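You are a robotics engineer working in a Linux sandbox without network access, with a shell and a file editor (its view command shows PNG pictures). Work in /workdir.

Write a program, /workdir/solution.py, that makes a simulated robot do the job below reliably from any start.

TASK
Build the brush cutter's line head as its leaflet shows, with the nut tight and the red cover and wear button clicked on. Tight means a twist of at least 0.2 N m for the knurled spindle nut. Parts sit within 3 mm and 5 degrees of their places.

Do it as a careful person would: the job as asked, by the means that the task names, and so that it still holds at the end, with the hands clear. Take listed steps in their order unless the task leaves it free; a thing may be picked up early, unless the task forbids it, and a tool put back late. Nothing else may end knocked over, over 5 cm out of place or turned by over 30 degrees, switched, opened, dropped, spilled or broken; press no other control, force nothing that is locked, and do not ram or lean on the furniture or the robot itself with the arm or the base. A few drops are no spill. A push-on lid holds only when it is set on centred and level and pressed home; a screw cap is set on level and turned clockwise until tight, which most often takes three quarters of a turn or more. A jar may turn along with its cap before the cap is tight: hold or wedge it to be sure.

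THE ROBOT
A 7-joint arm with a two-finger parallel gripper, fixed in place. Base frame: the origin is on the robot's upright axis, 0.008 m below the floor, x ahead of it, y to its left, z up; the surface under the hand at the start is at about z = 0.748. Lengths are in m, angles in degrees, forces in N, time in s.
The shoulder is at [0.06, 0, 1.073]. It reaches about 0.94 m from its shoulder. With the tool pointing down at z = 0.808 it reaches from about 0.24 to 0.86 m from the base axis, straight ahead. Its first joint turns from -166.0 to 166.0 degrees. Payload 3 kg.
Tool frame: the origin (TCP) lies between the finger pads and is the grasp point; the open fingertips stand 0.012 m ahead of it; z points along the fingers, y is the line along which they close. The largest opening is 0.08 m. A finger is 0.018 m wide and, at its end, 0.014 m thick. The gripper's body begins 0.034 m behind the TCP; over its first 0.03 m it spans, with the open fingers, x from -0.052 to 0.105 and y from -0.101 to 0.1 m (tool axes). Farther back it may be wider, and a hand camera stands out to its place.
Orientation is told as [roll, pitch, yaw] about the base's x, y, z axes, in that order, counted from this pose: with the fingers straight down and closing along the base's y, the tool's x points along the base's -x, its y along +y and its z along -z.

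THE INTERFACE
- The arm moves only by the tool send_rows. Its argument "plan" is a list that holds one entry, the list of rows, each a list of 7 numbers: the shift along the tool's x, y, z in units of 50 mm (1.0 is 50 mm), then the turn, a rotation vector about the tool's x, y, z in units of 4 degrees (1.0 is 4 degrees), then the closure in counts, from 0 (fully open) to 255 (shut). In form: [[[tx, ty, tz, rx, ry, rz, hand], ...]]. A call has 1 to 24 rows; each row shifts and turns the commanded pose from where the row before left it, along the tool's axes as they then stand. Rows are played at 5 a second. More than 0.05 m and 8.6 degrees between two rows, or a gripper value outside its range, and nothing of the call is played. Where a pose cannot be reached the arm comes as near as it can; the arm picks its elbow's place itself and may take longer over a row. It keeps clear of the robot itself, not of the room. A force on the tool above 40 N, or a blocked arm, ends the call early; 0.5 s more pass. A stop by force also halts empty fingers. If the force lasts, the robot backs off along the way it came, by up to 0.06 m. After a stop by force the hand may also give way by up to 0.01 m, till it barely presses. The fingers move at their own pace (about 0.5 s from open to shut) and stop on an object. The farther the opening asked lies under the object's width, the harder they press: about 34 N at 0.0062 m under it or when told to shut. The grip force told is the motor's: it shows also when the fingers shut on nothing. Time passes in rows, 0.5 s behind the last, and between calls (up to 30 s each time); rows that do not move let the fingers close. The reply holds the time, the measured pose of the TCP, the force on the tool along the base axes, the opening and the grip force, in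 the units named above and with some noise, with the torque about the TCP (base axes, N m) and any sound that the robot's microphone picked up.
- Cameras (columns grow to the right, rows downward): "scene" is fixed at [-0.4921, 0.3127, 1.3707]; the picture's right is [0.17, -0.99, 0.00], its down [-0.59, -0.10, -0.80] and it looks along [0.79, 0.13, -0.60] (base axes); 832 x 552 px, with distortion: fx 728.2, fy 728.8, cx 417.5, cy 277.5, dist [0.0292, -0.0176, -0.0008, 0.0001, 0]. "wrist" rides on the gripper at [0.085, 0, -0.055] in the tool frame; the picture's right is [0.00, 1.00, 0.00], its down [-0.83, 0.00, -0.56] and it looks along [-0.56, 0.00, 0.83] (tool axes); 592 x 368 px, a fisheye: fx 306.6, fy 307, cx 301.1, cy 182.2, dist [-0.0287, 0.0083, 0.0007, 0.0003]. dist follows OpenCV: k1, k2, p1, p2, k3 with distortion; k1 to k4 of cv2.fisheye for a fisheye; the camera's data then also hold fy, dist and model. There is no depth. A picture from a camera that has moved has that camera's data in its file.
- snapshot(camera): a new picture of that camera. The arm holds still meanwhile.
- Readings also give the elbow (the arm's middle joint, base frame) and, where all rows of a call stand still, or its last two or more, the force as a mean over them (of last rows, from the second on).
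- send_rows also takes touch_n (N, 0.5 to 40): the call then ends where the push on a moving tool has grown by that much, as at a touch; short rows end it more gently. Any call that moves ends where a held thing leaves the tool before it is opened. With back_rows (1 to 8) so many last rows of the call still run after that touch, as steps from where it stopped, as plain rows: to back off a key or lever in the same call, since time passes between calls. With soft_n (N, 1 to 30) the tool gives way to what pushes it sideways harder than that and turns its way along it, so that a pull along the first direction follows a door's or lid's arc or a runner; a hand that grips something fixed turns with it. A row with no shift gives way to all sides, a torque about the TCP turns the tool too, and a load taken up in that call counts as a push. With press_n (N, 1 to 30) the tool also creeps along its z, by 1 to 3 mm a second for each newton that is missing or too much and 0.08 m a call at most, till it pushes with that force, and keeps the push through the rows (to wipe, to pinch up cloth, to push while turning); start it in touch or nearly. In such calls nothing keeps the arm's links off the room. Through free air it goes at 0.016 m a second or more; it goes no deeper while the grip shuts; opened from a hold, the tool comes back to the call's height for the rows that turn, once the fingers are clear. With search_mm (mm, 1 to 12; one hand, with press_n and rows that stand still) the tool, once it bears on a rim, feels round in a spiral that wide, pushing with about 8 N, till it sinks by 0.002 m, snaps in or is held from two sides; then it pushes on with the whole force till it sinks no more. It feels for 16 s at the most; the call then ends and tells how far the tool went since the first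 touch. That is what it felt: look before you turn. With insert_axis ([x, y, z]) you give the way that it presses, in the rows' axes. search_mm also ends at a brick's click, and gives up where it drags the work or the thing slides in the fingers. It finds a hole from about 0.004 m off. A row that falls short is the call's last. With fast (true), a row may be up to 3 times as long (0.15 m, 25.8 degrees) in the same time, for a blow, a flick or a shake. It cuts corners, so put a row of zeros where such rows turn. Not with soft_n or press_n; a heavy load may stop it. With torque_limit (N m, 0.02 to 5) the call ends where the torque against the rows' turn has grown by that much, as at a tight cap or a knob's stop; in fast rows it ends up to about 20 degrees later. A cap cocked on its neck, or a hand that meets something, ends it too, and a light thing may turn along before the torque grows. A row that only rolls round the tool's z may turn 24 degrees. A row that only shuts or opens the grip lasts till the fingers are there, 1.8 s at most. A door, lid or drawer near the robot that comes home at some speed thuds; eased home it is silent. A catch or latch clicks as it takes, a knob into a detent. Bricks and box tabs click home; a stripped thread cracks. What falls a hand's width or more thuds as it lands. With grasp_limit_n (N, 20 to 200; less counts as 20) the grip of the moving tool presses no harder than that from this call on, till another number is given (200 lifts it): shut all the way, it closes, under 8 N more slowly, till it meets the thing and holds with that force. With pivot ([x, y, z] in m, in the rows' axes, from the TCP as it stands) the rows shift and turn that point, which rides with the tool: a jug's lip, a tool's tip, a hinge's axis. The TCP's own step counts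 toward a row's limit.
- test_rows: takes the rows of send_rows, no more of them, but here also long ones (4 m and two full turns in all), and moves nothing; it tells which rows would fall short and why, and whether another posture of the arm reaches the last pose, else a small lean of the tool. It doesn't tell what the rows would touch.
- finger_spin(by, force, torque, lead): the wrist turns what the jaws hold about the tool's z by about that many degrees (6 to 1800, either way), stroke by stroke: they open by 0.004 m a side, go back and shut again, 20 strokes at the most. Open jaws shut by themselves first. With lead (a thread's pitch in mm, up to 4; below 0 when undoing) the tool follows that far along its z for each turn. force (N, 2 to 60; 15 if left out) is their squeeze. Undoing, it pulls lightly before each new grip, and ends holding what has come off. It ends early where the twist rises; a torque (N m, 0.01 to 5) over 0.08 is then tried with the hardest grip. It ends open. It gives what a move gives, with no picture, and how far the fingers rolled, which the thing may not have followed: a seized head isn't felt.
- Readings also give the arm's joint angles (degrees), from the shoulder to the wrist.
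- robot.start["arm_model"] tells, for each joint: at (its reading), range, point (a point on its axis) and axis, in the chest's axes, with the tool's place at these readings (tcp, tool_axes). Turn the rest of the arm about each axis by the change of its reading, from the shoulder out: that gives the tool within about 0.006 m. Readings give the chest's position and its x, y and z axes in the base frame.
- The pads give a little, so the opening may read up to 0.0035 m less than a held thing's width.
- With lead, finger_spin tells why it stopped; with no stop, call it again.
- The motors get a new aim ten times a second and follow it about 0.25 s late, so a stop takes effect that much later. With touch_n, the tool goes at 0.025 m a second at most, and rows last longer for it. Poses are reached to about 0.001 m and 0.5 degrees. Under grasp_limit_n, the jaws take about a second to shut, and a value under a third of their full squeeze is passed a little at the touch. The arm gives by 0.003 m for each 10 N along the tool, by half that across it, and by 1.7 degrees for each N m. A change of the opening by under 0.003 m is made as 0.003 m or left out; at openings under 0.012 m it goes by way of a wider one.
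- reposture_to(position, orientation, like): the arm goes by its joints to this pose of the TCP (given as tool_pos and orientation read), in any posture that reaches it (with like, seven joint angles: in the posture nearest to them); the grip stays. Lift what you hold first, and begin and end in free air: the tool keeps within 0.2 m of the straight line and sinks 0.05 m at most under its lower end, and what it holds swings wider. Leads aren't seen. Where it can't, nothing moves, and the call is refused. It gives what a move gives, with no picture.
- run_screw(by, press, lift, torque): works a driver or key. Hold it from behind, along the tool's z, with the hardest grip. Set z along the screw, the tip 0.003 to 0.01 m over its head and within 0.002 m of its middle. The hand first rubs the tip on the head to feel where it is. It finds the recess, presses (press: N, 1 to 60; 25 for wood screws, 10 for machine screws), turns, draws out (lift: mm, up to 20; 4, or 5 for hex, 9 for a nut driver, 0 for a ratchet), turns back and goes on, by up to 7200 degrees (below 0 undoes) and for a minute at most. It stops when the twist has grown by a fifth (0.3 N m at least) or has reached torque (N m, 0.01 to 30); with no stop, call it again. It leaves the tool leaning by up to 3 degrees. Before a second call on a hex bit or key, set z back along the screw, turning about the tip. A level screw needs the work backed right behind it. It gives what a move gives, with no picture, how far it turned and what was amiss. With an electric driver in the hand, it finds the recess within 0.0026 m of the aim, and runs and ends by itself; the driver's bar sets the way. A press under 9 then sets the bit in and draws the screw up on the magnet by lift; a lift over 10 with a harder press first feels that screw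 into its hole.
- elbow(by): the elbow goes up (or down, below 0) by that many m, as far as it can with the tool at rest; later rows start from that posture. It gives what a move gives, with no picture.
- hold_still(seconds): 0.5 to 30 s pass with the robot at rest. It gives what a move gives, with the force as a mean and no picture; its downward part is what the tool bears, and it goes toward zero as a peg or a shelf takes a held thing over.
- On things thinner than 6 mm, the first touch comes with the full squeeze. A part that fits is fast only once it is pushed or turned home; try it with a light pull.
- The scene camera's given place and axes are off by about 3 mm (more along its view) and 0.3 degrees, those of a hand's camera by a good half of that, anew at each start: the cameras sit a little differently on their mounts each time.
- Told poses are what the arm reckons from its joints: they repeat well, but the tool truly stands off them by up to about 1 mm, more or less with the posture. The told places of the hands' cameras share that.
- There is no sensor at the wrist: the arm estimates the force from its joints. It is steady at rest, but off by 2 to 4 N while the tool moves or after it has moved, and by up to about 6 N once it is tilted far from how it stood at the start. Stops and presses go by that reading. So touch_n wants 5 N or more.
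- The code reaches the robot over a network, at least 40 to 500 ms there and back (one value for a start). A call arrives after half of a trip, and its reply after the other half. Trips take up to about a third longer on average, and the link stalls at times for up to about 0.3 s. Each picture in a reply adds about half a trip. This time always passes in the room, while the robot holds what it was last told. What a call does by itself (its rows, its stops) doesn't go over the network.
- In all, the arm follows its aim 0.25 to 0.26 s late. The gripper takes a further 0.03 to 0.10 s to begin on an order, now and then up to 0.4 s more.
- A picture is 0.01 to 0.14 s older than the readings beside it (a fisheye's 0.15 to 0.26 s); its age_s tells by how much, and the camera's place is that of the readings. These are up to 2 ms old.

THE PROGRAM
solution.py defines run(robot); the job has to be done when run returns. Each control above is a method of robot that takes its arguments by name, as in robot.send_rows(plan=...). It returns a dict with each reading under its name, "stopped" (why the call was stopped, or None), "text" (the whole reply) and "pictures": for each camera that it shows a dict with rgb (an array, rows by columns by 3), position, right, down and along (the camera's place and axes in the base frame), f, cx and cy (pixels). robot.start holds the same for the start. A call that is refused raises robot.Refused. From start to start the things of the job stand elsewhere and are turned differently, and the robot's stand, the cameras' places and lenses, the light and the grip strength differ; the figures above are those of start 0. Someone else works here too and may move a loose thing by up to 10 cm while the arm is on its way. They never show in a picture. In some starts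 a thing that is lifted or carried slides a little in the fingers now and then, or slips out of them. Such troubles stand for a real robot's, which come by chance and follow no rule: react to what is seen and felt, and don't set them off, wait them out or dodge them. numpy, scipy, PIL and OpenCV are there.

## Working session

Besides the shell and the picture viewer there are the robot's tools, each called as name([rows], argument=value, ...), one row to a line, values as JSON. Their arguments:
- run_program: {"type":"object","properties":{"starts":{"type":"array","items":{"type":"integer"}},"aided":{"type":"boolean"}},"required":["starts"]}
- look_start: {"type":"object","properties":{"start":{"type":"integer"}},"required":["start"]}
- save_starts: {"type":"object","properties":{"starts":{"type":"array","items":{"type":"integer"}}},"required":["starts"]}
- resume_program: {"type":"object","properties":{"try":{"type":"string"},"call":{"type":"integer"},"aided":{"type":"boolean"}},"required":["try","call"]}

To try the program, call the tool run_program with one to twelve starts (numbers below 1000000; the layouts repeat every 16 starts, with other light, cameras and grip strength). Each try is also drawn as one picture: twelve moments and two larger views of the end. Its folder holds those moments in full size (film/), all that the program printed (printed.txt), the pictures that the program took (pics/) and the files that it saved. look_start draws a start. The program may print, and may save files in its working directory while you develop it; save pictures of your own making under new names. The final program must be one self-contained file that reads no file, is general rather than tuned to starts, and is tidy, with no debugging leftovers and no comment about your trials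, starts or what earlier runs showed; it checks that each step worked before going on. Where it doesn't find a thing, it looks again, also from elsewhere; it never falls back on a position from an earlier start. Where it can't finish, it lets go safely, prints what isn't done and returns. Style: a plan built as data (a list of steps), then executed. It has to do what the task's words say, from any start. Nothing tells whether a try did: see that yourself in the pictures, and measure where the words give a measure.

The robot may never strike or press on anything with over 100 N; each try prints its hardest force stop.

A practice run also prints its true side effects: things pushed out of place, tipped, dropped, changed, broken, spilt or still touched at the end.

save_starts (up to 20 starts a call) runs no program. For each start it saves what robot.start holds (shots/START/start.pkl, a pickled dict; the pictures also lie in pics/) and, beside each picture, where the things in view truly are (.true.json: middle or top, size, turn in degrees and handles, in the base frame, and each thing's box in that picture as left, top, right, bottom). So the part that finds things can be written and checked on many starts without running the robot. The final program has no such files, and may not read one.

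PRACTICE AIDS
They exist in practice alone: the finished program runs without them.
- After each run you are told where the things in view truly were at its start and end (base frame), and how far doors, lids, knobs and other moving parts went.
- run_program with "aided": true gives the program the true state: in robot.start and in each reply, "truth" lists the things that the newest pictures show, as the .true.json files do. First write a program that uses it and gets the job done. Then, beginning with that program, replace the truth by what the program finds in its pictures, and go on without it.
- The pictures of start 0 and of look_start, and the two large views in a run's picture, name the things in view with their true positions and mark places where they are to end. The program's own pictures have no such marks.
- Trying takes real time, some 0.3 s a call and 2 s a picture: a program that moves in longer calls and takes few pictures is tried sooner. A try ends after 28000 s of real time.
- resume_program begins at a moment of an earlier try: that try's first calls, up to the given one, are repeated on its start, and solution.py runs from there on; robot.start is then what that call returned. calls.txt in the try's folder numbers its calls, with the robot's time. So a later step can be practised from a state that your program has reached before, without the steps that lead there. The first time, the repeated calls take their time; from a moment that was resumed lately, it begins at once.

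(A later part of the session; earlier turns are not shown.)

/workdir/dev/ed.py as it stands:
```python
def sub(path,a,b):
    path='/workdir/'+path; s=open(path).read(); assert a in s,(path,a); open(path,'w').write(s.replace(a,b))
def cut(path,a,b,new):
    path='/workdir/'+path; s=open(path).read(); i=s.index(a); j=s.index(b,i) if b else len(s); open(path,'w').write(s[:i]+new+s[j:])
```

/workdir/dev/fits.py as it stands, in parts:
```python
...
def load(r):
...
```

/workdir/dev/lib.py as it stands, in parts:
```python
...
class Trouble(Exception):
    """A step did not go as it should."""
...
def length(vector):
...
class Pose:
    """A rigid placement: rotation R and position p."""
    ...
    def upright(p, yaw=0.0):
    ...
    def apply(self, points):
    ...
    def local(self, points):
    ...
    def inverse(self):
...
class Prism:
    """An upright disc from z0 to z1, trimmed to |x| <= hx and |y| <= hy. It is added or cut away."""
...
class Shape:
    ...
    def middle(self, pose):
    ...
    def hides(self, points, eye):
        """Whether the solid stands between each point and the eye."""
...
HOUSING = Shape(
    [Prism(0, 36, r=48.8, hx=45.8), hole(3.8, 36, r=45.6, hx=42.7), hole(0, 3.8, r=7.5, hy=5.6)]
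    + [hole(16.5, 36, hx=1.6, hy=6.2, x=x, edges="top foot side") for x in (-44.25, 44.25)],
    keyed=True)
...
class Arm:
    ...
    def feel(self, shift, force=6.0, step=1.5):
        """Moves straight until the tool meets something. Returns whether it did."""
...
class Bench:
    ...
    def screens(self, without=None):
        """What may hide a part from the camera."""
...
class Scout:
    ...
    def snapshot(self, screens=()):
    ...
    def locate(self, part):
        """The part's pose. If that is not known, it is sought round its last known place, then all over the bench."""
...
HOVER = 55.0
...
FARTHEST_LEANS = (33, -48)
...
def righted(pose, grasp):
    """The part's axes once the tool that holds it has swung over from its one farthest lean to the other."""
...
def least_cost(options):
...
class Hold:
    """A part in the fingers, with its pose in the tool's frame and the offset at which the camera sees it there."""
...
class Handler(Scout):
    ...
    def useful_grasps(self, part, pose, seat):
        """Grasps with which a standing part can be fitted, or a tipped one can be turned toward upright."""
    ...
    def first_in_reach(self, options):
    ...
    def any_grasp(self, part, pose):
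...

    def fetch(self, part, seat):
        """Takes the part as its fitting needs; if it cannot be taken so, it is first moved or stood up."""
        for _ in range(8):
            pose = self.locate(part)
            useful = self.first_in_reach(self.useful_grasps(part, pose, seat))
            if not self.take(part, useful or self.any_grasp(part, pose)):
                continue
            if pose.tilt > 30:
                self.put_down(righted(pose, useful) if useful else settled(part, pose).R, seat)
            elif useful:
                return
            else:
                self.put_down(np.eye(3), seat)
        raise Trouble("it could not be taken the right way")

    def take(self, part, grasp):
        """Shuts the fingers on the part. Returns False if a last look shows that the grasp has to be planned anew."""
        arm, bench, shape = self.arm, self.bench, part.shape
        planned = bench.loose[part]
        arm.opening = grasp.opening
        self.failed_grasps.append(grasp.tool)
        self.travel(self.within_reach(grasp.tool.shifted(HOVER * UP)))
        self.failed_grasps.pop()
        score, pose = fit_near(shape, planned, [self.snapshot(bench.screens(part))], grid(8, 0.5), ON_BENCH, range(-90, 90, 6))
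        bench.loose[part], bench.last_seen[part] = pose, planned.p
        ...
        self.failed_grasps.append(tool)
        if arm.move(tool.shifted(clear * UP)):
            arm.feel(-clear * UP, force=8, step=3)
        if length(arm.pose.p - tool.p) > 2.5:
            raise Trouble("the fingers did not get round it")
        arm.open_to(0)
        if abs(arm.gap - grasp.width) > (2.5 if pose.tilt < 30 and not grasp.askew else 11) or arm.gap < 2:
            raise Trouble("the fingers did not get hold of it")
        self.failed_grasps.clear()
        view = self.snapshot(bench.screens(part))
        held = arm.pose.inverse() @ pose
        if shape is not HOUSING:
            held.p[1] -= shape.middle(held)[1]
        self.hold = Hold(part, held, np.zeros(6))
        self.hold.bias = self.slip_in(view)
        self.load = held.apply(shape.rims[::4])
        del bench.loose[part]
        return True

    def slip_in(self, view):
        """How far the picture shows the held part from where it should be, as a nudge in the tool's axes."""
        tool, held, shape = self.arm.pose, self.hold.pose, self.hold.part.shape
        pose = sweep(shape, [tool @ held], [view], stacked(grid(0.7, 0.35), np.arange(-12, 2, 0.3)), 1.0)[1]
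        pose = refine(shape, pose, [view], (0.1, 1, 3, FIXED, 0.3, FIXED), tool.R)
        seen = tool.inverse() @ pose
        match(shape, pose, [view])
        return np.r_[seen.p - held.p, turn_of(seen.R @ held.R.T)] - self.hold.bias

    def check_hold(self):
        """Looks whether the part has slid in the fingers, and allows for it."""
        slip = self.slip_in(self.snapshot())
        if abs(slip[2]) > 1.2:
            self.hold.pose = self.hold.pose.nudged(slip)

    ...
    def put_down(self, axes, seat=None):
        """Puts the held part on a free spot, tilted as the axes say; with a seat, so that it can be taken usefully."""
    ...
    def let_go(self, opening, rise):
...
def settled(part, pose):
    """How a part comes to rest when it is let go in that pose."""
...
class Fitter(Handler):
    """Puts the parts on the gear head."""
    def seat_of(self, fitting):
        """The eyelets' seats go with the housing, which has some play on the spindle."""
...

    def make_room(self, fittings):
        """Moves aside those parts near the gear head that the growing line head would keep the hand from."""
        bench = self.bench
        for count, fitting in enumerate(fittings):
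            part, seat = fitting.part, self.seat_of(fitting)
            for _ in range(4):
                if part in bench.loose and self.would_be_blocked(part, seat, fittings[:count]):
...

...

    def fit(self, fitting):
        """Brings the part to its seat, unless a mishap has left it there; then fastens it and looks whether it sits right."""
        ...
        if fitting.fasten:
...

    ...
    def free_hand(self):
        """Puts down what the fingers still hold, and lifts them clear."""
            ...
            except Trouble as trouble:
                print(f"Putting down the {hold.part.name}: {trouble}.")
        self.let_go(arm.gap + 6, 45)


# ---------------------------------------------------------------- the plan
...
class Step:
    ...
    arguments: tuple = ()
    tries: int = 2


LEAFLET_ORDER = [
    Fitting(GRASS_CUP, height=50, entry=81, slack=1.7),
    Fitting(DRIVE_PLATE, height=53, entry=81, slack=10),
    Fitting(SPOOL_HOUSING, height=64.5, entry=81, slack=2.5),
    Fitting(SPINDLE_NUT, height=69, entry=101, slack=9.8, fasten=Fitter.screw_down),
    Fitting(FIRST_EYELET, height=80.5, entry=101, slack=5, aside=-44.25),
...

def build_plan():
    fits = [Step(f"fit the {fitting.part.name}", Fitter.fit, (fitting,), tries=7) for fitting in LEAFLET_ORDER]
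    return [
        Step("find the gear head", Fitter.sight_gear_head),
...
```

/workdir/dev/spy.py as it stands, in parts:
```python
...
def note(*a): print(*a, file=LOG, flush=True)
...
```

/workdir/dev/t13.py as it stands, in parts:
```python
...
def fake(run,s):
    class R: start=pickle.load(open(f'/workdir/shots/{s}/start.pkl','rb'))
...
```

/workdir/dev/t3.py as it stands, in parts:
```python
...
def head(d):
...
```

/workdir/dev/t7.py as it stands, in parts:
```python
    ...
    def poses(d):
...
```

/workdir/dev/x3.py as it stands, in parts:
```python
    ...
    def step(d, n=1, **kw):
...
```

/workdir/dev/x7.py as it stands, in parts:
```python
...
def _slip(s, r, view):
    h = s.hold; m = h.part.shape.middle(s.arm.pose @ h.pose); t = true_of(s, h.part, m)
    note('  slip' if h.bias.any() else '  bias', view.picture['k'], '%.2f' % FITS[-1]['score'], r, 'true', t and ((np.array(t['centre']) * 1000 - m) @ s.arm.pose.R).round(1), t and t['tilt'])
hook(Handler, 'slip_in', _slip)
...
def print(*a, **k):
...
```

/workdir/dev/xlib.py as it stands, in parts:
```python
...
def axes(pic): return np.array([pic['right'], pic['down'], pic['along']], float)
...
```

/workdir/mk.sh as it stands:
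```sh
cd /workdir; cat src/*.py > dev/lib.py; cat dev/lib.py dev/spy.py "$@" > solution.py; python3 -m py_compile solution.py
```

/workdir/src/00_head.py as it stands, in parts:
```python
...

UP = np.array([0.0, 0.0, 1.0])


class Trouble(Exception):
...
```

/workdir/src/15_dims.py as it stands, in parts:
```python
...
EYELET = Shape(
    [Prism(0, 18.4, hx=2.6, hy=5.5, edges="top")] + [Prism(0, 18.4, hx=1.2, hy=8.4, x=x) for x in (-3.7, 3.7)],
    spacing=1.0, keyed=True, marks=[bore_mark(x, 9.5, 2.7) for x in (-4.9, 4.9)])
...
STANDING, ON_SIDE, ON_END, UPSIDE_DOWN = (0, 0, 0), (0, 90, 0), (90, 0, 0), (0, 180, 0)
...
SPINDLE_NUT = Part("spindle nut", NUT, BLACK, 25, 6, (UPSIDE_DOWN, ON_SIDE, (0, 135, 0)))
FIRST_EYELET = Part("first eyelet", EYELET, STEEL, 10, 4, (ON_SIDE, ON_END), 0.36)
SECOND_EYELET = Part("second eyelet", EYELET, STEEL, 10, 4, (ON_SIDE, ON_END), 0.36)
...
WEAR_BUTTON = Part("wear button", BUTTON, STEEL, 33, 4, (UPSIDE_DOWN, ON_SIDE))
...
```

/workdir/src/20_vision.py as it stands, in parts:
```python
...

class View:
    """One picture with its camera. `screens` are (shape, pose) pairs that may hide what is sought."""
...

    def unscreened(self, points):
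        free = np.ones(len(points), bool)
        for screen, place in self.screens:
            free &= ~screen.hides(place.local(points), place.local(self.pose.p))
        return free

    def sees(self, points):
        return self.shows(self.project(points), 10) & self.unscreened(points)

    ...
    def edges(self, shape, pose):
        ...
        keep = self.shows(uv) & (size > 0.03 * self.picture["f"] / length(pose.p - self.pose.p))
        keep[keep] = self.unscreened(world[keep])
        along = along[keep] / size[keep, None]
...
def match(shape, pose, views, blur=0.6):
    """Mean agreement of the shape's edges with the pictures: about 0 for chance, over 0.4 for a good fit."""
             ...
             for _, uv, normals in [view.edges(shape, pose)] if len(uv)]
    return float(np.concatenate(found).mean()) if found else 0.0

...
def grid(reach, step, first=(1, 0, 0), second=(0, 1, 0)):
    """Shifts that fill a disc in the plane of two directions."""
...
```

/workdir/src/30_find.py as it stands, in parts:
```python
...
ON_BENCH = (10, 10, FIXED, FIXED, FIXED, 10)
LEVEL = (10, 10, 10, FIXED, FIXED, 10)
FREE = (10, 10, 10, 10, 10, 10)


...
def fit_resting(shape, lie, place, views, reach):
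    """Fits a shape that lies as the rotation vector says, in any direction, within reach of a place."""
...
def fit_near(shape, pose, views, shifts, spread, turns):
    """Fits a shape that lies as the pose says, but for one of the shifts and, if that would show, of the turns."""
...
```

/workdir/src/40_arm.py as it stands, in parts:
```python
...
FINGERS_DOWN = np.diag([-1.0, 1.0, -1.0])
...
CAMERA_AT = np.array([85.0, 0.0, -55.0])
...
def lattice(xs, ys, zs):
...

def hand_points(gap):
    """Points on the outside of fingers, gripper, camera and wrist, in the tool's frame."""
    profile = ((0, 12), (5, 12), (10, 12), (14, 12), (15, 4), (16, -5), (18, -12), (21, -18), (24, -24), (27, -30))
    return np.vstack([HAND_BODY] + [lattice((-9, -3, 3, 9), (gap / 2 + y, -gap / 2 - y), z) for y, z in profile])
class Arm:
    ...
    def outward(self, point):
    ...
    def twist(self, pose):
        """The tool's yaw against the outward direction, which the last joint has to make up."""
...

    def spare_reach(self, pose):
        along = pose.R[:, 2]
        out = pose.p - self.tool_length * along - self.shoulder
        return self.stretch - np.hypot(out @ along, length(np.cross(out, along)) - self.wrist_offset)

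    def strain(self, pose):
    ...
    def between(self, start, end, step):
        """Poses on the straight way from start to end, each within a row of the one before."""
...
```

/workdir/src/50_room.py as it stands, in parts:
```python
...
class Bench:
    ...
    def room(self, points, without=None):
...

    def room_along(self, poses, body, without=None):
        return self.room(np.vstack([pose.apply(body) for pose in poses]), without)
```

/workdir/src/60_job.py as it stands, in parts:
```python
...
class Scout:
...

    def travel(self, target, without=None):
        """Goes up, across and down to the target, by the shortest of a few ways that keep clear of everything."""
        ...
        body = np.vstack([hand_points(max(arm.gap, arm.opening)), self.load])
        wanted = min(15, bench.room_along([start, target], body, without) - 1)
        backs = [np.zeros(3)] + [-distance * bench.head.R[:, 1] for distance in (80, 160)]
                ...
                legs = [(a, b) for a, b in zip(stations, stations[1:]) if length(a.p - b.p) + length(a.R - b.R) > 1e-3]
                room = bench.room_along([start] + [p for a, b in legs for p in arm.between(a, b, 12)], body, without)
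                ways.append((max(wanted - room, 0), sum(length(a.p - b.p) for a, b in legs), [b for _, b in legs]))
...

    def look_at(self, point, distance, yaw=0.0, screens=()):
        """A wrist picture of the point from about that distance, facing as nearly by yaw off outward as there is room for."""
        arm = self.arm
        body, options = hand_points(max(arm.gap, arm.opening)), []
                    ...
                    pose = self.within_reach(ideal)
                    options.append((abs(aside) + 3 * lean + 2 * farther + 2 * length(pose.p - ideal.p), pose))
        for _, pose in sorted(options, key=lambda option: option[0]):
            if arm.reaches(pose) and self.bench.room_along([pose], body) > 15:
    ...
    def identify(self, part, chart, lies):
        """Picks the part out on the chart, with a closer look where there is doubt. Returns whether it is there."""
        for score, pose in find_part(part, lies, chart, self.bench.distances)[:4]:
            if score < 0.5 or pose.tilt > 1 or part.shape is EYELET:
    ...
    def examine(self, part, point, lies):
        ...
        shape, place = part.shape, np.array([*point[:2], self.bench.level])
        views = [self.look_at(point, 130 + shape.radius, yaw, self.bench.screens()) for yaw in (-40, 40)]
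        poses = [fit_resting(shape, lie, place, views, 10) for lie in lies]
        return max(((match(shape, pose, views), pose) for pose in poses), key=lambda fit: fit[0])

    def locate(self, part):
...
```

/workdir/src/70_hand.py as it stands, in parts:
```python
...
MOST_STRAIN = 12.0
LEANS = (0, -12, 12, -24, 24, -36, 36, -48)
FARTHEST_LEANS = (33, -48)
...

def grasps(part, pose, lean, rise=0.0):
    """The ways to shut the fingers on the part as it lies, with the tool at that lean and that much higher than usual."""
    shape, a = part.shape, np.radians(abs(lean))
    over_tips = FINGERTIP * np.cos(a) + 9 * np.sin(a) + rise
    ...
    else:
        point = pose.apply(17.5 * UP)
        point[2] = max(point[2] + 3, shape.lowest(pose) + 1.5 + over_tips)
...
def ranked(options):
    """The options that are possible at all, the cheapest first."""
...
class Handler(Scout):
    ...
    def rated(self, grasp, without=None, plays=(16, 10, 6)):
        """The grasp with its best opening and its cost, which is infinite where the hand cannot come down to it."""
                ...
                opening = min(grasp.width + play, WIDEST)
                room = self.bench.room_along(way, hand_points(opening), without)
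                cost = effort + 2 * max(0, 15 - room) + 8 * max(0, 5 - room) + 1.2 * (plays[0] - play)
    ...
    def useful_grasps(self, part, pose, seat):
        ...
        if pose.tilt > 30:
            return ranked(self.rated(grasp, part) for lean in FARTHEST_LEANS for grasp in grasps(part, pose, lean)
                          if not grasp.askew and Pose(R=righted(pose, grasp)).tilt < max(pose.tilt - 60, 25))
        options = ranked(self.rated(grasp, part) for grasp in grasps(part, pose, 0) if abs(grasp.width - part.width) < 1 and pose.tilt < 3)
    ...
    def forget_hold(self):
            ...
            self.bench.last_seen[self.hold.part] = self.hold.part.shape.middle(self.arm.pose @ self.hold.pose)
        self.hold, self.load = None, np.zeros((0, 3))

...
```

```bash
cd /workdir/dev && python3 - <<'E'
from ed import *
# --- wrist knuckle in the collision model
sub('src/40_arm.py','''

def hand_points(gap):''','''
WRIST_JOINT = np.vstack([lattice(x + 58 * np.cos(a), np.arange(-60, 136, 15), z + 58 * np.sin(a))
                         for x, z in ((0, 0), (70, 15)) for a in np.radians(range(120, 361, 20))])


def hand_points(gap):''')
sub('src/40_arm.py','''    def spare_reach(self, pose):
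        along = pose.R[:, 2]
        out = pose.p - self.tool_length * along - self.shoulder
        return self.stretch - np.hypot(out @ along, length(np.cross(out, along)) - self.wrist_offset)
''','''    def wrist(self, pose):
        """The middle of the joint at the forearm's end, which stands off the tool's axis toward the shoulder."""
        along = pose.R[:, 2]
        back = pose.p - self.tool_length * along
        inward = self.shoulder - back - along * ((self.shoulder - back) @ along)
        return back + self.wrist_offset * inward / length(inward)

    def outline(self, poses, carried):
        """Points on what the tool carries and on the forearm's end, with the tool in each of the poses."""
        return np.vstack([pose.apply(carried) for pose in poses]
                         + [Pose.upright(self.wrist(pose), self.outward(pose.p) + 180).apply(WRIST_JOINT * (1, -1, 1))
                            for pose in poses if pose.tilt < 175])

    def spare_reach(self, pose):
        return self.stretch - length(self.wrist(pose) - self.shoulder)
''')
sub('src/40_arm.py','''Pose.upright(self.wrist(pose), self.outward(pose.p) + 180).apply(WRIST_JOINT * (1, -1, 1))
                            for pose in poses if pose.tilt < 175])''','''Pose.upright(self.wrist(pose), self.outward(pose.p)).apply(WRIST_JOINT) for pose in poses if pose.tilt < 175])''')
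sub('src/40_arm.py','((0, 0), (70, 15)) for a in np.radians(range(120, 361, 20))','((0, 0), (-70, 15)) for a in np.radians(range(-180, 61, 20))')
cut('src/50_room.py','''
    def room_along(''',None,'\n\n')
sub('src/60_job.py','''    def travel(self, target, without=None):''','''    def room_along(self, poses, body, without=None):
        return self.bench.room(self.arm.outline(poses, body), without)

    def travel(self, target):''')
sub('src/60_job.py','bench.room_along([start, target], body, without)','self.room_along([start, target], body)')
sub('src/60_job.py','room = bench.room_along([start] + [p for a, b in legs for p in arm.between(a, b, 12)], body, without)','room = self.room_along([start] + [p for a, b in legs for p in arm.between(a, b, 12)], body)')
sub('src/60_job.py','self.bench.room_along(','self.room_along(')
sub('src/70_hand.py','self.bench.room_along(','self.room_along(')
sub('src/70_hand.py','bench.room_along(','self.room_along(')
sub('src/70_hand.py','LEANS = (0, -12, 12, -24, 24, -36, 36, -48)','LEANS = (0, -12, 12, -22, 22, -30, 30, -38, 38, -48)')
E
cd ..; sh build.sh; cd dev; cat > t17.py <<'E'
from t13 import *
f=fake('019_start14',14); b=f.bench
pose=Pose.upright(b.head.apply((130,120,0)))
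for n in (2,10):
    b.fitted={x.part:f.seat_of(x) for x in LEAFLET_ORDER[:n]}
    t=time.time()
    for lean in LEANS:
        o=ranked(f.rated(g,WEAR_BUTTON) for g in grasps(WEAR_BUTTON,pose,lean))
        if o: print(n,lean,round(o[0].cost),round(f.arm.twist(o[0].tool)),f.arm.spare_reach(o[0].tool), f.room_along([o[0].tool],hand_points(49),WEAR_BUTTON))
    print(time.time()-t)
# poses at which the forearm touched
for p,o in (([866.2, 324.0, 786.6],[-0.1, -35.5, 30.2]),([865.1, 318.6, 808.3],[-0.3, 36.6, -150.5]),([868.8, 324.1, 811.5],[-0.5, 36.5, 179.6]),([863.9, 323.2, 803.5],[-0.3, -36.0, 30.1]),([868.0, 322.7, 797.1],[-0.2, 36.3, -150.2]),([864.9, 324.3, 809.9],[-0.3, -36.0, 30.1])):
    P=Pose(p,Rotation.from_euler('xyz',o,degrees=True).as_matrix()@FINGERS_DOWN)
    print(f.room_along([P],hand_points(49)), b.head.local(f.arm.wrist(P)))
E
python3 t17.py
```

```text
2 -30 48 178 8.281764127182896 16.767387892233273
2 30 30 -2 8.281764127182896 16.767387892233273
2 -38 92 158 13.277117812812776 3.1443502721667045
2 38 78 28 10.068923991706129 3.2316314893641938
0.3959975242614746
0.427980899810791
-11.159982270675576 [ 48.76 -50.56 169.7 ]
5.709250116033445 [ 49.98 -57.1  187.83]
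16.043585673260736 [ 25.67 -31.79 198.16]
2.6639043074985693 [ 46.88 -53.59 184.79]
-4.489090890938655 [ 50.16 -51.74 177.63]
9.034619970723043 [ 47.13 -52.22 191.16]
```

```bash
cd /workdir/dev && python3 - <<'E'
from ed import *
sub('src/40_arm.py','x + 58 * np.cos(a), np.arange(-60, 136, 15), z + 58 * np.sin(a)','x + 68 * np.cos(a), np.arange(-60, 136, 15), z + 68 * np.sin(a)')
# --- recognition
sub('src/20_vision.py','return float(np.concatenate(found).mean()) if found else 0.0','return float(sum(map(np.sum, found)) / max(sum(map(len, found)), 40))')
sub('src/15_dims.py','[Prism(0, 18.4, hx=2.6, hy=5.5, edges="top")]','[Prism(0, 18.4, hx=2.6, hy=5.5, edges="top foot")]')
sub('src/15_dims.py','(ON_SIDE, ON_END), 0.36)','(ON_SIDE, ON_END), 0.38)')
sub('src/30_find.py','FREE = (10, 10, 10, 10, 10, 10)\n','')
sub('src/60_job.py','''        views = [self.look_at(point, 130 + shape.radius, yaw, self.bench.screens()) for yaw in (-40, 40)]
        poses = [fit_resting(shape, lie, place, views, 10) for lie in lies]
        return max(((match(shape, pose, views), pose) for pose in poses), key=lambda fit: fit[0])
''','''        views = [self.look_at(point, 130 + shape.radius, yaw, self.bench.screens(), place + 3 * UP + grid(10, 5)) for yaw in (-40, 40)]
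        poses = [fit_resting(shape, lie, place, views, 10) for lie in lies]
        scores = [np.mean([fit_near(shape, pose, [view], grid(2, 0.4), ON_BENCH, range(-6, 7, 3))[0] for view in views]) for pose in poses]
        return max(scores), poses[np.argmax(scores)]
''')
sub('src/60_job.py','''    def look_at(self, point, distance, yaw=0.0, screens=()):
        """A wrist picture of the point from about that distance, facing as nearly by yaw off outward as there is room for."""
''','''    def look_at(self, point, distance, yaw=0.0, screens=(), wanted=NO_POINTS):
        """A wrist picture of the point from about that distance, facing as nearly by yaw off outward as there is room for.

        If possible, the screens hide none of the wanted points.
        """
''')
sub('src/60_job.py','''                    options.append((abs(aside) + 3 * lean + 2 * farther + 2 * length(pose.p - ideal.p), pose))
''','''                    hidden = (~unscreened(wanted, pose.apply(CAMERA_AT), screens)).sum() if len(wanted) else 0
                    options.append((abs(aside) + 3 * lean + 2 * farther + 2 * length(pose.p - ideal.p) + 25 * hidden, pose))
''')
sub('src/20_vision.py','''    def unscreened(self, points):
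        free = np.ones(len(points), bool)
        for screen, place in self.screens:
            free &= ~screen.hides(place.local(points), place.local(self.pose.p))
        return free

''','')
sub('src/20_vision.py','''class View:''','''def unscreened(points, eye, screens):
    """Which of the points none of the (shape, pose) pairs hides from the eye."""
    free = np.ones(len(points), bool)
    for screen, place in screens:
        free &= ~screen.hides(place.local(points), place.local(eye))
    return free


class View:''')
sub('src/20_vision.py','self.unscreened(points)','unscreened(points, self.pose.p, self.screens)')
sub('src/20_vision.py','self.unscreened(world[keep])','unscreened(world[keep], self.pose.p, self.screens)')
sub('src/00_head.py','UP = np.array([0.0, 0.0, 1.0])\n','UP = np.array([0.0, 0.0, 1.0])\nNO_POINTS = np.zeros((0, 3))\n')
for p in ('10_shapes','60_job','70_hand'): sub(f'src/{p}.py','np.zeros((0, 3))','NO_POINTS')
sub('src/60_job.py','self.bench.distances)[:4]','self.bench.distances)[:6]')
# --- restaging grasp by the middle
sub('src/70_hand.py','''def grasps(part, pose, lean, rise=0.0):
    """The ways to shut the fingers on the part as it lies, with the tool at that lean and that much higher than usual."""
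''','''def grasps(part, pose, lean, rise=0.0, from_foot=None):
    """The ways to shut the fingers on the part as it lies, with the tool at that lean and that much higher than usual.

    A tipped part is taken at its middle, or else that far from its foot.
    """
''')
sub('src/70_hand.py','point = pose.apply(17.5 * UP)','point = pose.apply((from_foot or shape.height / 2) * UP)')
sub('src/70_hand.py','for grasp in grasps(part, pose, lean)\n','for grasp in grasps(part, pose, lean, from_foot=17.5)\n')
E
cd ..; sh build.sh; cd dev; python3 - <<'E'
from fits import *
import collections
S=collections.defaultdict(list)
for r in glob.glob('/workdir/runs/01[89]*/fits.pkl'):
    F,TR=pickle.load(open(r,'rb'))
    for f in F:
        if f['who']=='fit_near': S[f['shape'],len(f['views'])].append(round(f['score'],2))
for k,v in sorted(S.items()): v=sorted(v); print(k,len(v),v[:8],v[len(v)//2])
E
```

```text
('BUTTON', 1) 14 [0.01, 0.68, 0.69, 0.7, 0.71, 0.73, 0.75, 0.83] 0.83
('BUTTON', 2) 6 [0.71, 0.75, 0.76, 0.77, 0.77, 0.79] 0.77
('COVER', 1) 10 [0.78, 0.79, 0.81, 0.82, 0.83, 0.85, 0.87, 0.87] 0.85
('COVER', 2) 7 [0.85, 0.86, 0.86, 0.87, 0.88, 0.88, 0.88] 0.87
('CUP', 1) 12 [0.68, 0.71, 0.71, 0.72, 0.74, 0.75, 0.76, 0.77] 0.76
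('CUP', 2) 11 [0.7, 0.7, 0.7, 0.71, 0.73, 0.73, 0.73, 0.74] 0.73
('EYELET', 1) 38 [0.36, 0.38, 0.39, 0.42, 0.47, 0.51, 0.53, 0.55] 0.64
('EYELET', 2) 22 [0.57, 0.58, 0.58, 0.6, 0.63, 0.64, 0.64, 0.64] 0.65
('HOUSING', 1) 13 [-0.01, 0.71, 0.73, 0.75, 0.75, 0.76, 0.76, 0.76] 0.76
('HOUSING', 2) 22 [0.76, 0.76, 0.78, 0.78, 0.79, 0.79, 0.79, 0.79] 0.8
('KNOB', 1) 7 [0.69, 0.7, 0.74, 0.75, 0.75, 0.76, 0.77] 0.75
('KNOB', 2) 7 [0.65, 0.68, 0.68, 0.68, 0.7, 0.72, 0.73] 0.68
('NUT', 1) 12 [0.77, 0.77, 0.78, 0.79, 0.8, 0.82, 0.82, 0.83] 0.82
('NUT', 2) 11 [0.61, 0.65, 0.67, 0.69, 0.7, 0.72, 0.72, 0.72] 0.72
('PLATE', 1) 11 [0.93, 0.96, 0.97, 0.98, 1.0, 1.01, 1.01, 1.03] 1.01
('PLATE', 2) 11 [0.82, 0.83, 0.84, 0.86, 0.86, 0.87, 0.89, 0.9] 0.87
('SPOOL', 1) 8 [0.65, 0.67, 0.68, 0.7, 0.73, 0.74, 0.77, 0.82] 0.73
('SPOOL', 2) 7 [0.7, 0.73, 0.74, 0.74, 0.78, 0.82, 0.82] 0.74
('SPRING', 1) 10 [0.5, 0.51, 0.52, 0.52, 0.52, 0.53, 0.54, 0.54] 0.53
('SPRING', 2) 7 [0.69, 0.72, 0.73, 0.76, 0.77, 0.77, 0.77] 0.76
```

```bash
cd /workdir/dev && python3 - <<'E'
from ed import *
cut('src/70_hand.py','''    def fetch(self, part, seat):''','''    def take(self''','''    def fetch(self, part, seat):
        """Takes the part as its fitting needs; if it cannot be taken so, it is first moved or stood up."""
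        for _ in range(8):
            pose = self.locate(part)
            grasp = pose.tilt < 30 and self.first_in_reach(self.useful_grasps(part, pose, seat))
            if not grasp:
                self.lay_ready(part, seat)
            elif self.take(part, grasp):
                return
        raise Trouble("it could not be taken the right way")

    def lay_ready(self, part, seat):
        """Moves the part to a free spot; a tipped one is turned toward upright on the way, if it can be."""
        pose = self.bench.loose[part]
        righting = pose.tilt > 30 and self.first_in_reach(self.useful_grasps(part, pose, seat))
        if self.take(part, righting or self.any_grasp(part, pose)):
            self.put_down(righted(pose, righting) if righting else settled(part, pose).R, seat)

''')
sub('src/70_hand.py','''        self.failed_grasps.clear()
        view = self.snapshot(bench.screens(part))
        held = arm.pose.inverse() @ pose
        if shape is not HOUSING:
            held.p[1] -= shape.middle(held)[1]
        self.hold = Hold(part, held, np.zeros(6))
        self.hold.bias = self.slip_in(view)
        self.load = held.apply(shape.rims[::4])
        del bench.loose[part]
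        return True

    def slip_in(self, view):
        """How far the picture shows the held part from where it should be, as a nudge in the tool's axes."""
''','''        held = arm.pose.inverse() @ bench.loose.pop(part)
        if shape is not HOUSING:
            held.p[1] -= shape.middle(held)[1]
        self.hold, self.load = Hold(part, held, np.zeros(6)), held.apply(shape.rims[::4])
        score, self.hold.bias = self.slip_in(self.snapshot(bench.screens()))
        if score < 0.8 * part.least_match:
            self.let_go(grasp.opening, HOVER)
            return False
        self.failed_grasps.clear()
        return True

    def slip_in(self, view):
        """How well the picture shows the held part, and how far from where it should be, as a nudge in the tool's axes."""
''')
sub('src/70_hand.py','''        match(shape, pose, [view])
        return np.r_[seen.p''','''        return match(shape, pose, [view]), np.r_[seen.p''')
sub('src/70_hand.py','slip = self.slip_in(self.snapshot())','slip = self.slip_in(self.snapshot())[1]')
sub('src/70_hand.py','Returns False if a last look shows','Returns False if a look shows')
cut('src/80_fit.py','''    def make_room(self''','''    def fit(self''','''    def keep_in_reach(self, fitting):
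        """Moves the part aside if, by its turn, the growing line head would make it hard to take."""
        for _ in range(4):
            if self.would_be_blocked(fitting):
                self.lay_ready(fitting.part, self.seat_of(fitting))

    def would_be_blocked(self, fitting):
        bench, pose, fitted = self.bench, self.locate(fitting.part), self.bench.fitted
        bench.fitted = {earlier.part: self.seat_of(earlier) for earlier in LEAFLET_ORDER[:LEAFLET_ORDER.index(fitting)]}
        cost = least_cost(self.useful_grasps(fitting.part, pose, self.seat_of(fitting)))
        bench.fitted = fitted
        return cost > 45

''')
sub('src/80_fit.py','''                print(f"Putting down the {hold.part.name}: {trouble}.")
''','''                print(f"Putting down the {hold.part.name}: {trouble}.")
            if self.hold and arm.gap > 2:
                arm.feel((self.bench.level - arm.aim.p[2]) * UP, step=4)
''')
sub('src/80_fit.py','''    tries: int = 2
''','''    tries: int = 2
    needed: bool = True
''')
cut('src/80_fit.py','''

def build_plan''',None,'''FIND_PARTS = Step("find the parts", Fitter.survey)
FREE_HAND = Step("take the hand clear", Fitter.free_hand)


def build_plan():
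    fits = [Step(f"fit the {fitting.part.name}", Fitter.fit, (fitting,), tries=7) for fitting in LEAFLET_ORDER]
    precautions = [Step(f"keep the {fitting.part.name} in reach", Fitter.keep_in_reach, (fitting,), tries=3, needed=False)
                   for fitting in LEAFLET_ORDER]
    return [
        Step("find the gear head", Fitter.sight_gear_head),
        Step("measure the gear head", Fitter.measure_gear_head),
        FIND_PARTS,
        *fits[:2],
        *precautions[3:],
        *fits[2:4],
        Step("check the housing under the tight nut", Fitter.check, (LEAFLET_ORDER[2],)),
        *fits[4:],
        FREE_HAND,
    ]


def attempt(fitter, step):
    """Tries the step once. Returns whether it worked."""
    try:
        step.action(fitter, *step.arguments)
        return True
    except (Trouble, fitter.robot.Refused) as trouble:
        print(f"Trying to {step.words}: {trouble}.")
        return False


def carry_out(fitter, step):
    """Does the step, starting it over after a mishap. Returns whether the plan can go on."""
    for count in range(step.tries):
        if count and count % 2 == 0:
            attempt(fitter, FIND_PARTS)
        if attempt(fitter, step):
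            return True
        attempt(fitter, FREE_HAND)
    return not step.needed


def run(robot):
    fitter, plan = Fitter(robot), build_plan()
    while plan and carry_out(fitter, plan[0]):
        plan.pop(0)
    print(f"Not done: {', '.join(step.words for step in plan if step.needed)}." if plan else "The line head is built.")
''')
sub('dev/x7.py',"'%.2f' % FITS[-1]['score'], r,","'%.2f' % r[0], r[1],")
E
cd ..; sh mk.sh dev/x7.py; python3 -m pyflakes dev/lib.py 2>&1 | head; cat > dev/x10.py <<'E'
# practice of standing parts up: the robot itself first lays eyelets and spring on their sides
def lay_down(self, part, width):
    pose = self.locate(part)
    for _ in range(2):
        opts = ranked(self.rated(g, part) for lean in FARTHEST_LEANS for g in grasps(part, pose, lean, -3) if not g.askew and abs(g.width - width) < 2)
        g = self.first_in_reach(opts)
        if g: break
        self.lay_ready(part, None); pose = self.locate(part)
    if not self.take(part, g): raise Trouble('moved')
    self.put_down(righted(pose, g))
    del self.bench.loose[part]
    note('LAID', part.name)
    self.locate(part)
def stand_up(self, f):
    self.fetch(f.part, self.seat_of(f)); note('FETCHED', f.part.name); self.free_hand()
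_plan = build_plan
def build_plan():
    return _plan()[:3] + [s for f, w in zip(LEAFLET_ORDER[4:7], (10, 17, 21.5)) for s in (Step('lay', lay_down, (f.part, w), needed=False), Step('stand', stand_up, (f,), tries=3, needed=False))]
E
sh mk.sh dev/x7.py dev/x10.py
```

```text
python3.13: No module named pyflakes
```

run_program(starts=[0,5,7,13], aided=true)

```text
start 0: the program ran to its end; ended at 214 s after 97 calls; force stops 0; side effects: none; picture: runs/020_start0/film.png
truly, at the start (base frame, m): grass cup middle [0.238, 0.379, 0.754], turned 17.0 degrees; drive plate middle [-0.03, 0.656, 0.754], turned 68.0 degrees; spool housing middle [0.02, 0.451, 0.766], turned 132.0 degrees; line eyelet middle [0.388, 0.59, 0.758], turned 94.0 degrees; line eyelet middle [0.095, 0.751, 0.758], turned -101.0 degrees; bump spring middle [0.432, 0.425, 0.759], turned -51.0 degrees; wound line spool middle [0.355, 0.468, 0.767], turned -177.0 degrees; bump knob middle [0.53, 0.341, 0.762], turned 105.0 degrees; knurled spindle nut middle [0.146, 0.406, 0.759], turned -153.0 degrees; spool cover middle [0.499, 0.515, 0.758], turned -31.0 degrees; wear button middle [0.098, 0.597, 0.756], turned -59.0 degrees
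truly, at the end (base frame, m): grass cup middle [0.238, 0.379, 0.754], turned 17.0 degrees; drive plate middle [-0.03, 0.656, 0.754], turned 68.0 degrees; spool housing middle [0.02, 0.451, 0.766], turned 132.0 degrees; line eyelet middle [0.41, 0.571, 0.758], turned 52.0 degrees; line eyelet middle [0.095, 0.751, 0.758], turned -101.0 degrees; bump spring middle [0.432, 0.425, 0.759], turned -51.0 degrees; wound line spool middle [0.355, 0.468, 0.767], turned -177.0 degrees; bump knob middle [0.53, 0.341, 0.762], turned 105.0 degrees; knurled spindle nut middle [0.146, 0.406, 0.759], turned -153.0 degrees; spool cover middle [0.499, 0.515, 0.758], turned -31.0 degrees; wear button middle [0.098, 0.597, 0.756], turned -59.0 degrees; line head leaflet middle [0.344, 0.768, 0.881], turned -5.0 degrees; cylinder head middle [0.664, 0.47, 0.762], turned -7.0 degrees; base gasket middle [0.634, 0.343, 0.764], turned -7.0 degrees; cylinder barrel middle [0.768, 0.455, 0.772], turned -7.0 degrees; copper head gasket middle [0.723, 0.332, 0.764], turned -7.0 degrees
Trying to lay: it slipped out of the fingers.
CRASH

start 5: the program ran to its end; ended at 323 s after 149 calls; force stops 0; side effects: none; picture: runs/020_start5/film.png
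truly, at the start (base frame, m): grass cup middle [0.341, 0.344, 0.75], turned 157.0 degrees; drive plate middle [0.5, 0.57, 0.749], turned 41.0 degrees; spool housing middle [0.432, 0.403, 0.761], turned -137.0 degrees; line eyelet middle [0.68, 0.122, 0.753], turned 82.0 degrees; line eyelet middle [0.517, 0.195, 0.753], turned 62.0 degrees; bump spring middle [0.633, -0.025, 0.754], turned 108.0 degrees; wound line spool middle [0.596, 0.148, 0.763], turned -146.0 degrees; bump knob middle [0.443, 0.152, 0.757], turned 146.0 degrees; knurled spindle nut middle [0.455, 0.291, 0.755], turned -145.0 degrees; spool cover middle [0.719, 0.021, 0.754], turned -151.0 degrees; wear button middle [0.662, 0.205, 0.751], turned 73.0 degrees; line head leaflet middle [0.751, 0.449, 0.876], turned -52.0 degrees
truly, at the end (base frame, m): grass cup middle [0.341, 0.344, 0.75], turned 157.0 degrees; drive plate middle [0.5, 0.57, 0.749], turned 41.0 degrees; spool housing middle [0.432, 0.403, 0.761], turned -137.0 degrees; line eyelet middle [0.686, 0.122, 0.753], turned 102.0 degrees; line eyelet middle [0.556, 0.026, 0.753], turned -67.0 degrees; bump spring middle [0.633, -0.025, 0.754], turned 108.0 degrees; wound line spool middle [0.596, 0.148, 0.763], turned -146.0 degrees; spool cover middle [0.719, 0.021, 0.754], turned -151.0 degrees; wear button middle [0.662, 0.205, 0.751], turned 73.0 degrees; cylinder head middle [0.862, -0.047, 0.757], turned -46.0 degrees; base gasket middle [0.758, -0.126, 0.759], turned -46.0 degrees; line head leaflet middle [0.751, 0.449, 0.876], turned -52.0 degrees; copper head gasket middle [0.821, -0.191, 0.759], turned -46.0 degrees; cylinder barrel middle [0.933, -0.125, 0.768], turned -46.0 degrees
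CRASH

start 7: the program ran to its end; ended at 1313 s after 636 calls; force stops 0; side effects: none; picture: runs/020_start7/film.png
truly, at the start (base frame, m): grass cup middle [0.236, 0.441, 0.737], turned -87.0 degrees; drive plate middle [0.408, 0.353, 0.737], turned 54.0 degrees; spool housing middle [0.392, 0.535, 0.749], turned -57.0 degrees; line eyelet middle [0.286, 0.49, 0.74], turned 169.0 degrees; line eyelet middle [0.572, 0.274, 0.74], turned -164.0 degrees; bump spring middle [0.445, 0.428, 0.741], turned -139.0 degrees; wound line spool middle [0.686, 0.169, 0.75], turned 161.0 degrees; bump knob middle [0.654, 0.293, 0.745], turned -34.0 degrees; knurled spindle nut middle [0.479, 0.596, 0.742], turned -113.0 degrees; spool cover middle [0.792, 0.235, 0.741], turned -30.0 degrees; wear button middle [0.703, 0.374, 0.738], turned 103.0 degrees
truly, at the end (base frame, m): spool housing middle [0.392, 0.535, 0.749], turned -57.0 degrees; wound line spool middle [0.686, 0.169, 0.75], turned 161.0 degrees; bump knob middle [0.654, 0.293, 0.745], turned -34.0 degrees; knurled spindle nut middle [0.479, 0.596, 0.742], turned -113.0 degrees; spool cover middle [0.792, 0.235, 0.741], turned -30.0 degrees; wear button middle [0.703, 0.374, 0.738], turned 103.0 degrees; cylinder head middle [0.887, 0.125, 0.745], turned -40.0 degrees; cylinder barrel middle [0.966, 0.055, 0.755], turned -40.0 degrees; base gasket middle [0.793, 0.034, 0.746], turned -40.0 degrees; top end leaflet middle [1.245, 0.158, 0.863], turned -40.0 degrees; line head leaflet middle [0.726, 0.58, 0.863], turned -39.0 degrees
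Trying to stand: it could not be taken the right way.
Trying to lay: it is nowhere to be seen.
Trying to lay: it is nowhere to be seen.
Trying to stand: it is nowhere to be seen.
Trying to stand: it is nowhere to be seen.
Trying to stand: the fingers cannot get at it.
The line head is built.

start 13: the program ran to its end; ended at 537 s after 253 calls; force stops 0; side effects: none; picture: runs/020_start13/film.png
truly, at the start (base frame, m): grass cup middle [0.073, 0.468, 0.749], turned -60.0 degrees; drive plate middle [-0.047, 0.426, 0.749], turned -156.0 degrees; spool housing middle [0.258, 0.442, 0.761], turned 175.0 degrees; line eyelet middle [-0.071, 0.658, 0.752], turned -172.0 degrees; line eyelet middle [-0.005, 0.507, 0.752], turned 16.0 degrees; bump spring middle [0.529, 0.543, 0.753], turned -18.0 degrees; wound line spool middle [0.476, 0.445, 0.762], turned -87.0 degrees; bump knob middle [0.071, 0.633, 0.757], turned 139.0 degrees; knurled spindle nut middle [0.367, 0.505, 0.754], turned 157.0 degrees; spool cover middle [0.395, 0.655, 0.753], turned 70.0 degrees; wear button middle [0.114, 0.544, 0.75], turned -10.0 degrees
truly, at the end (base frame, m): 
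The line head is built.
```

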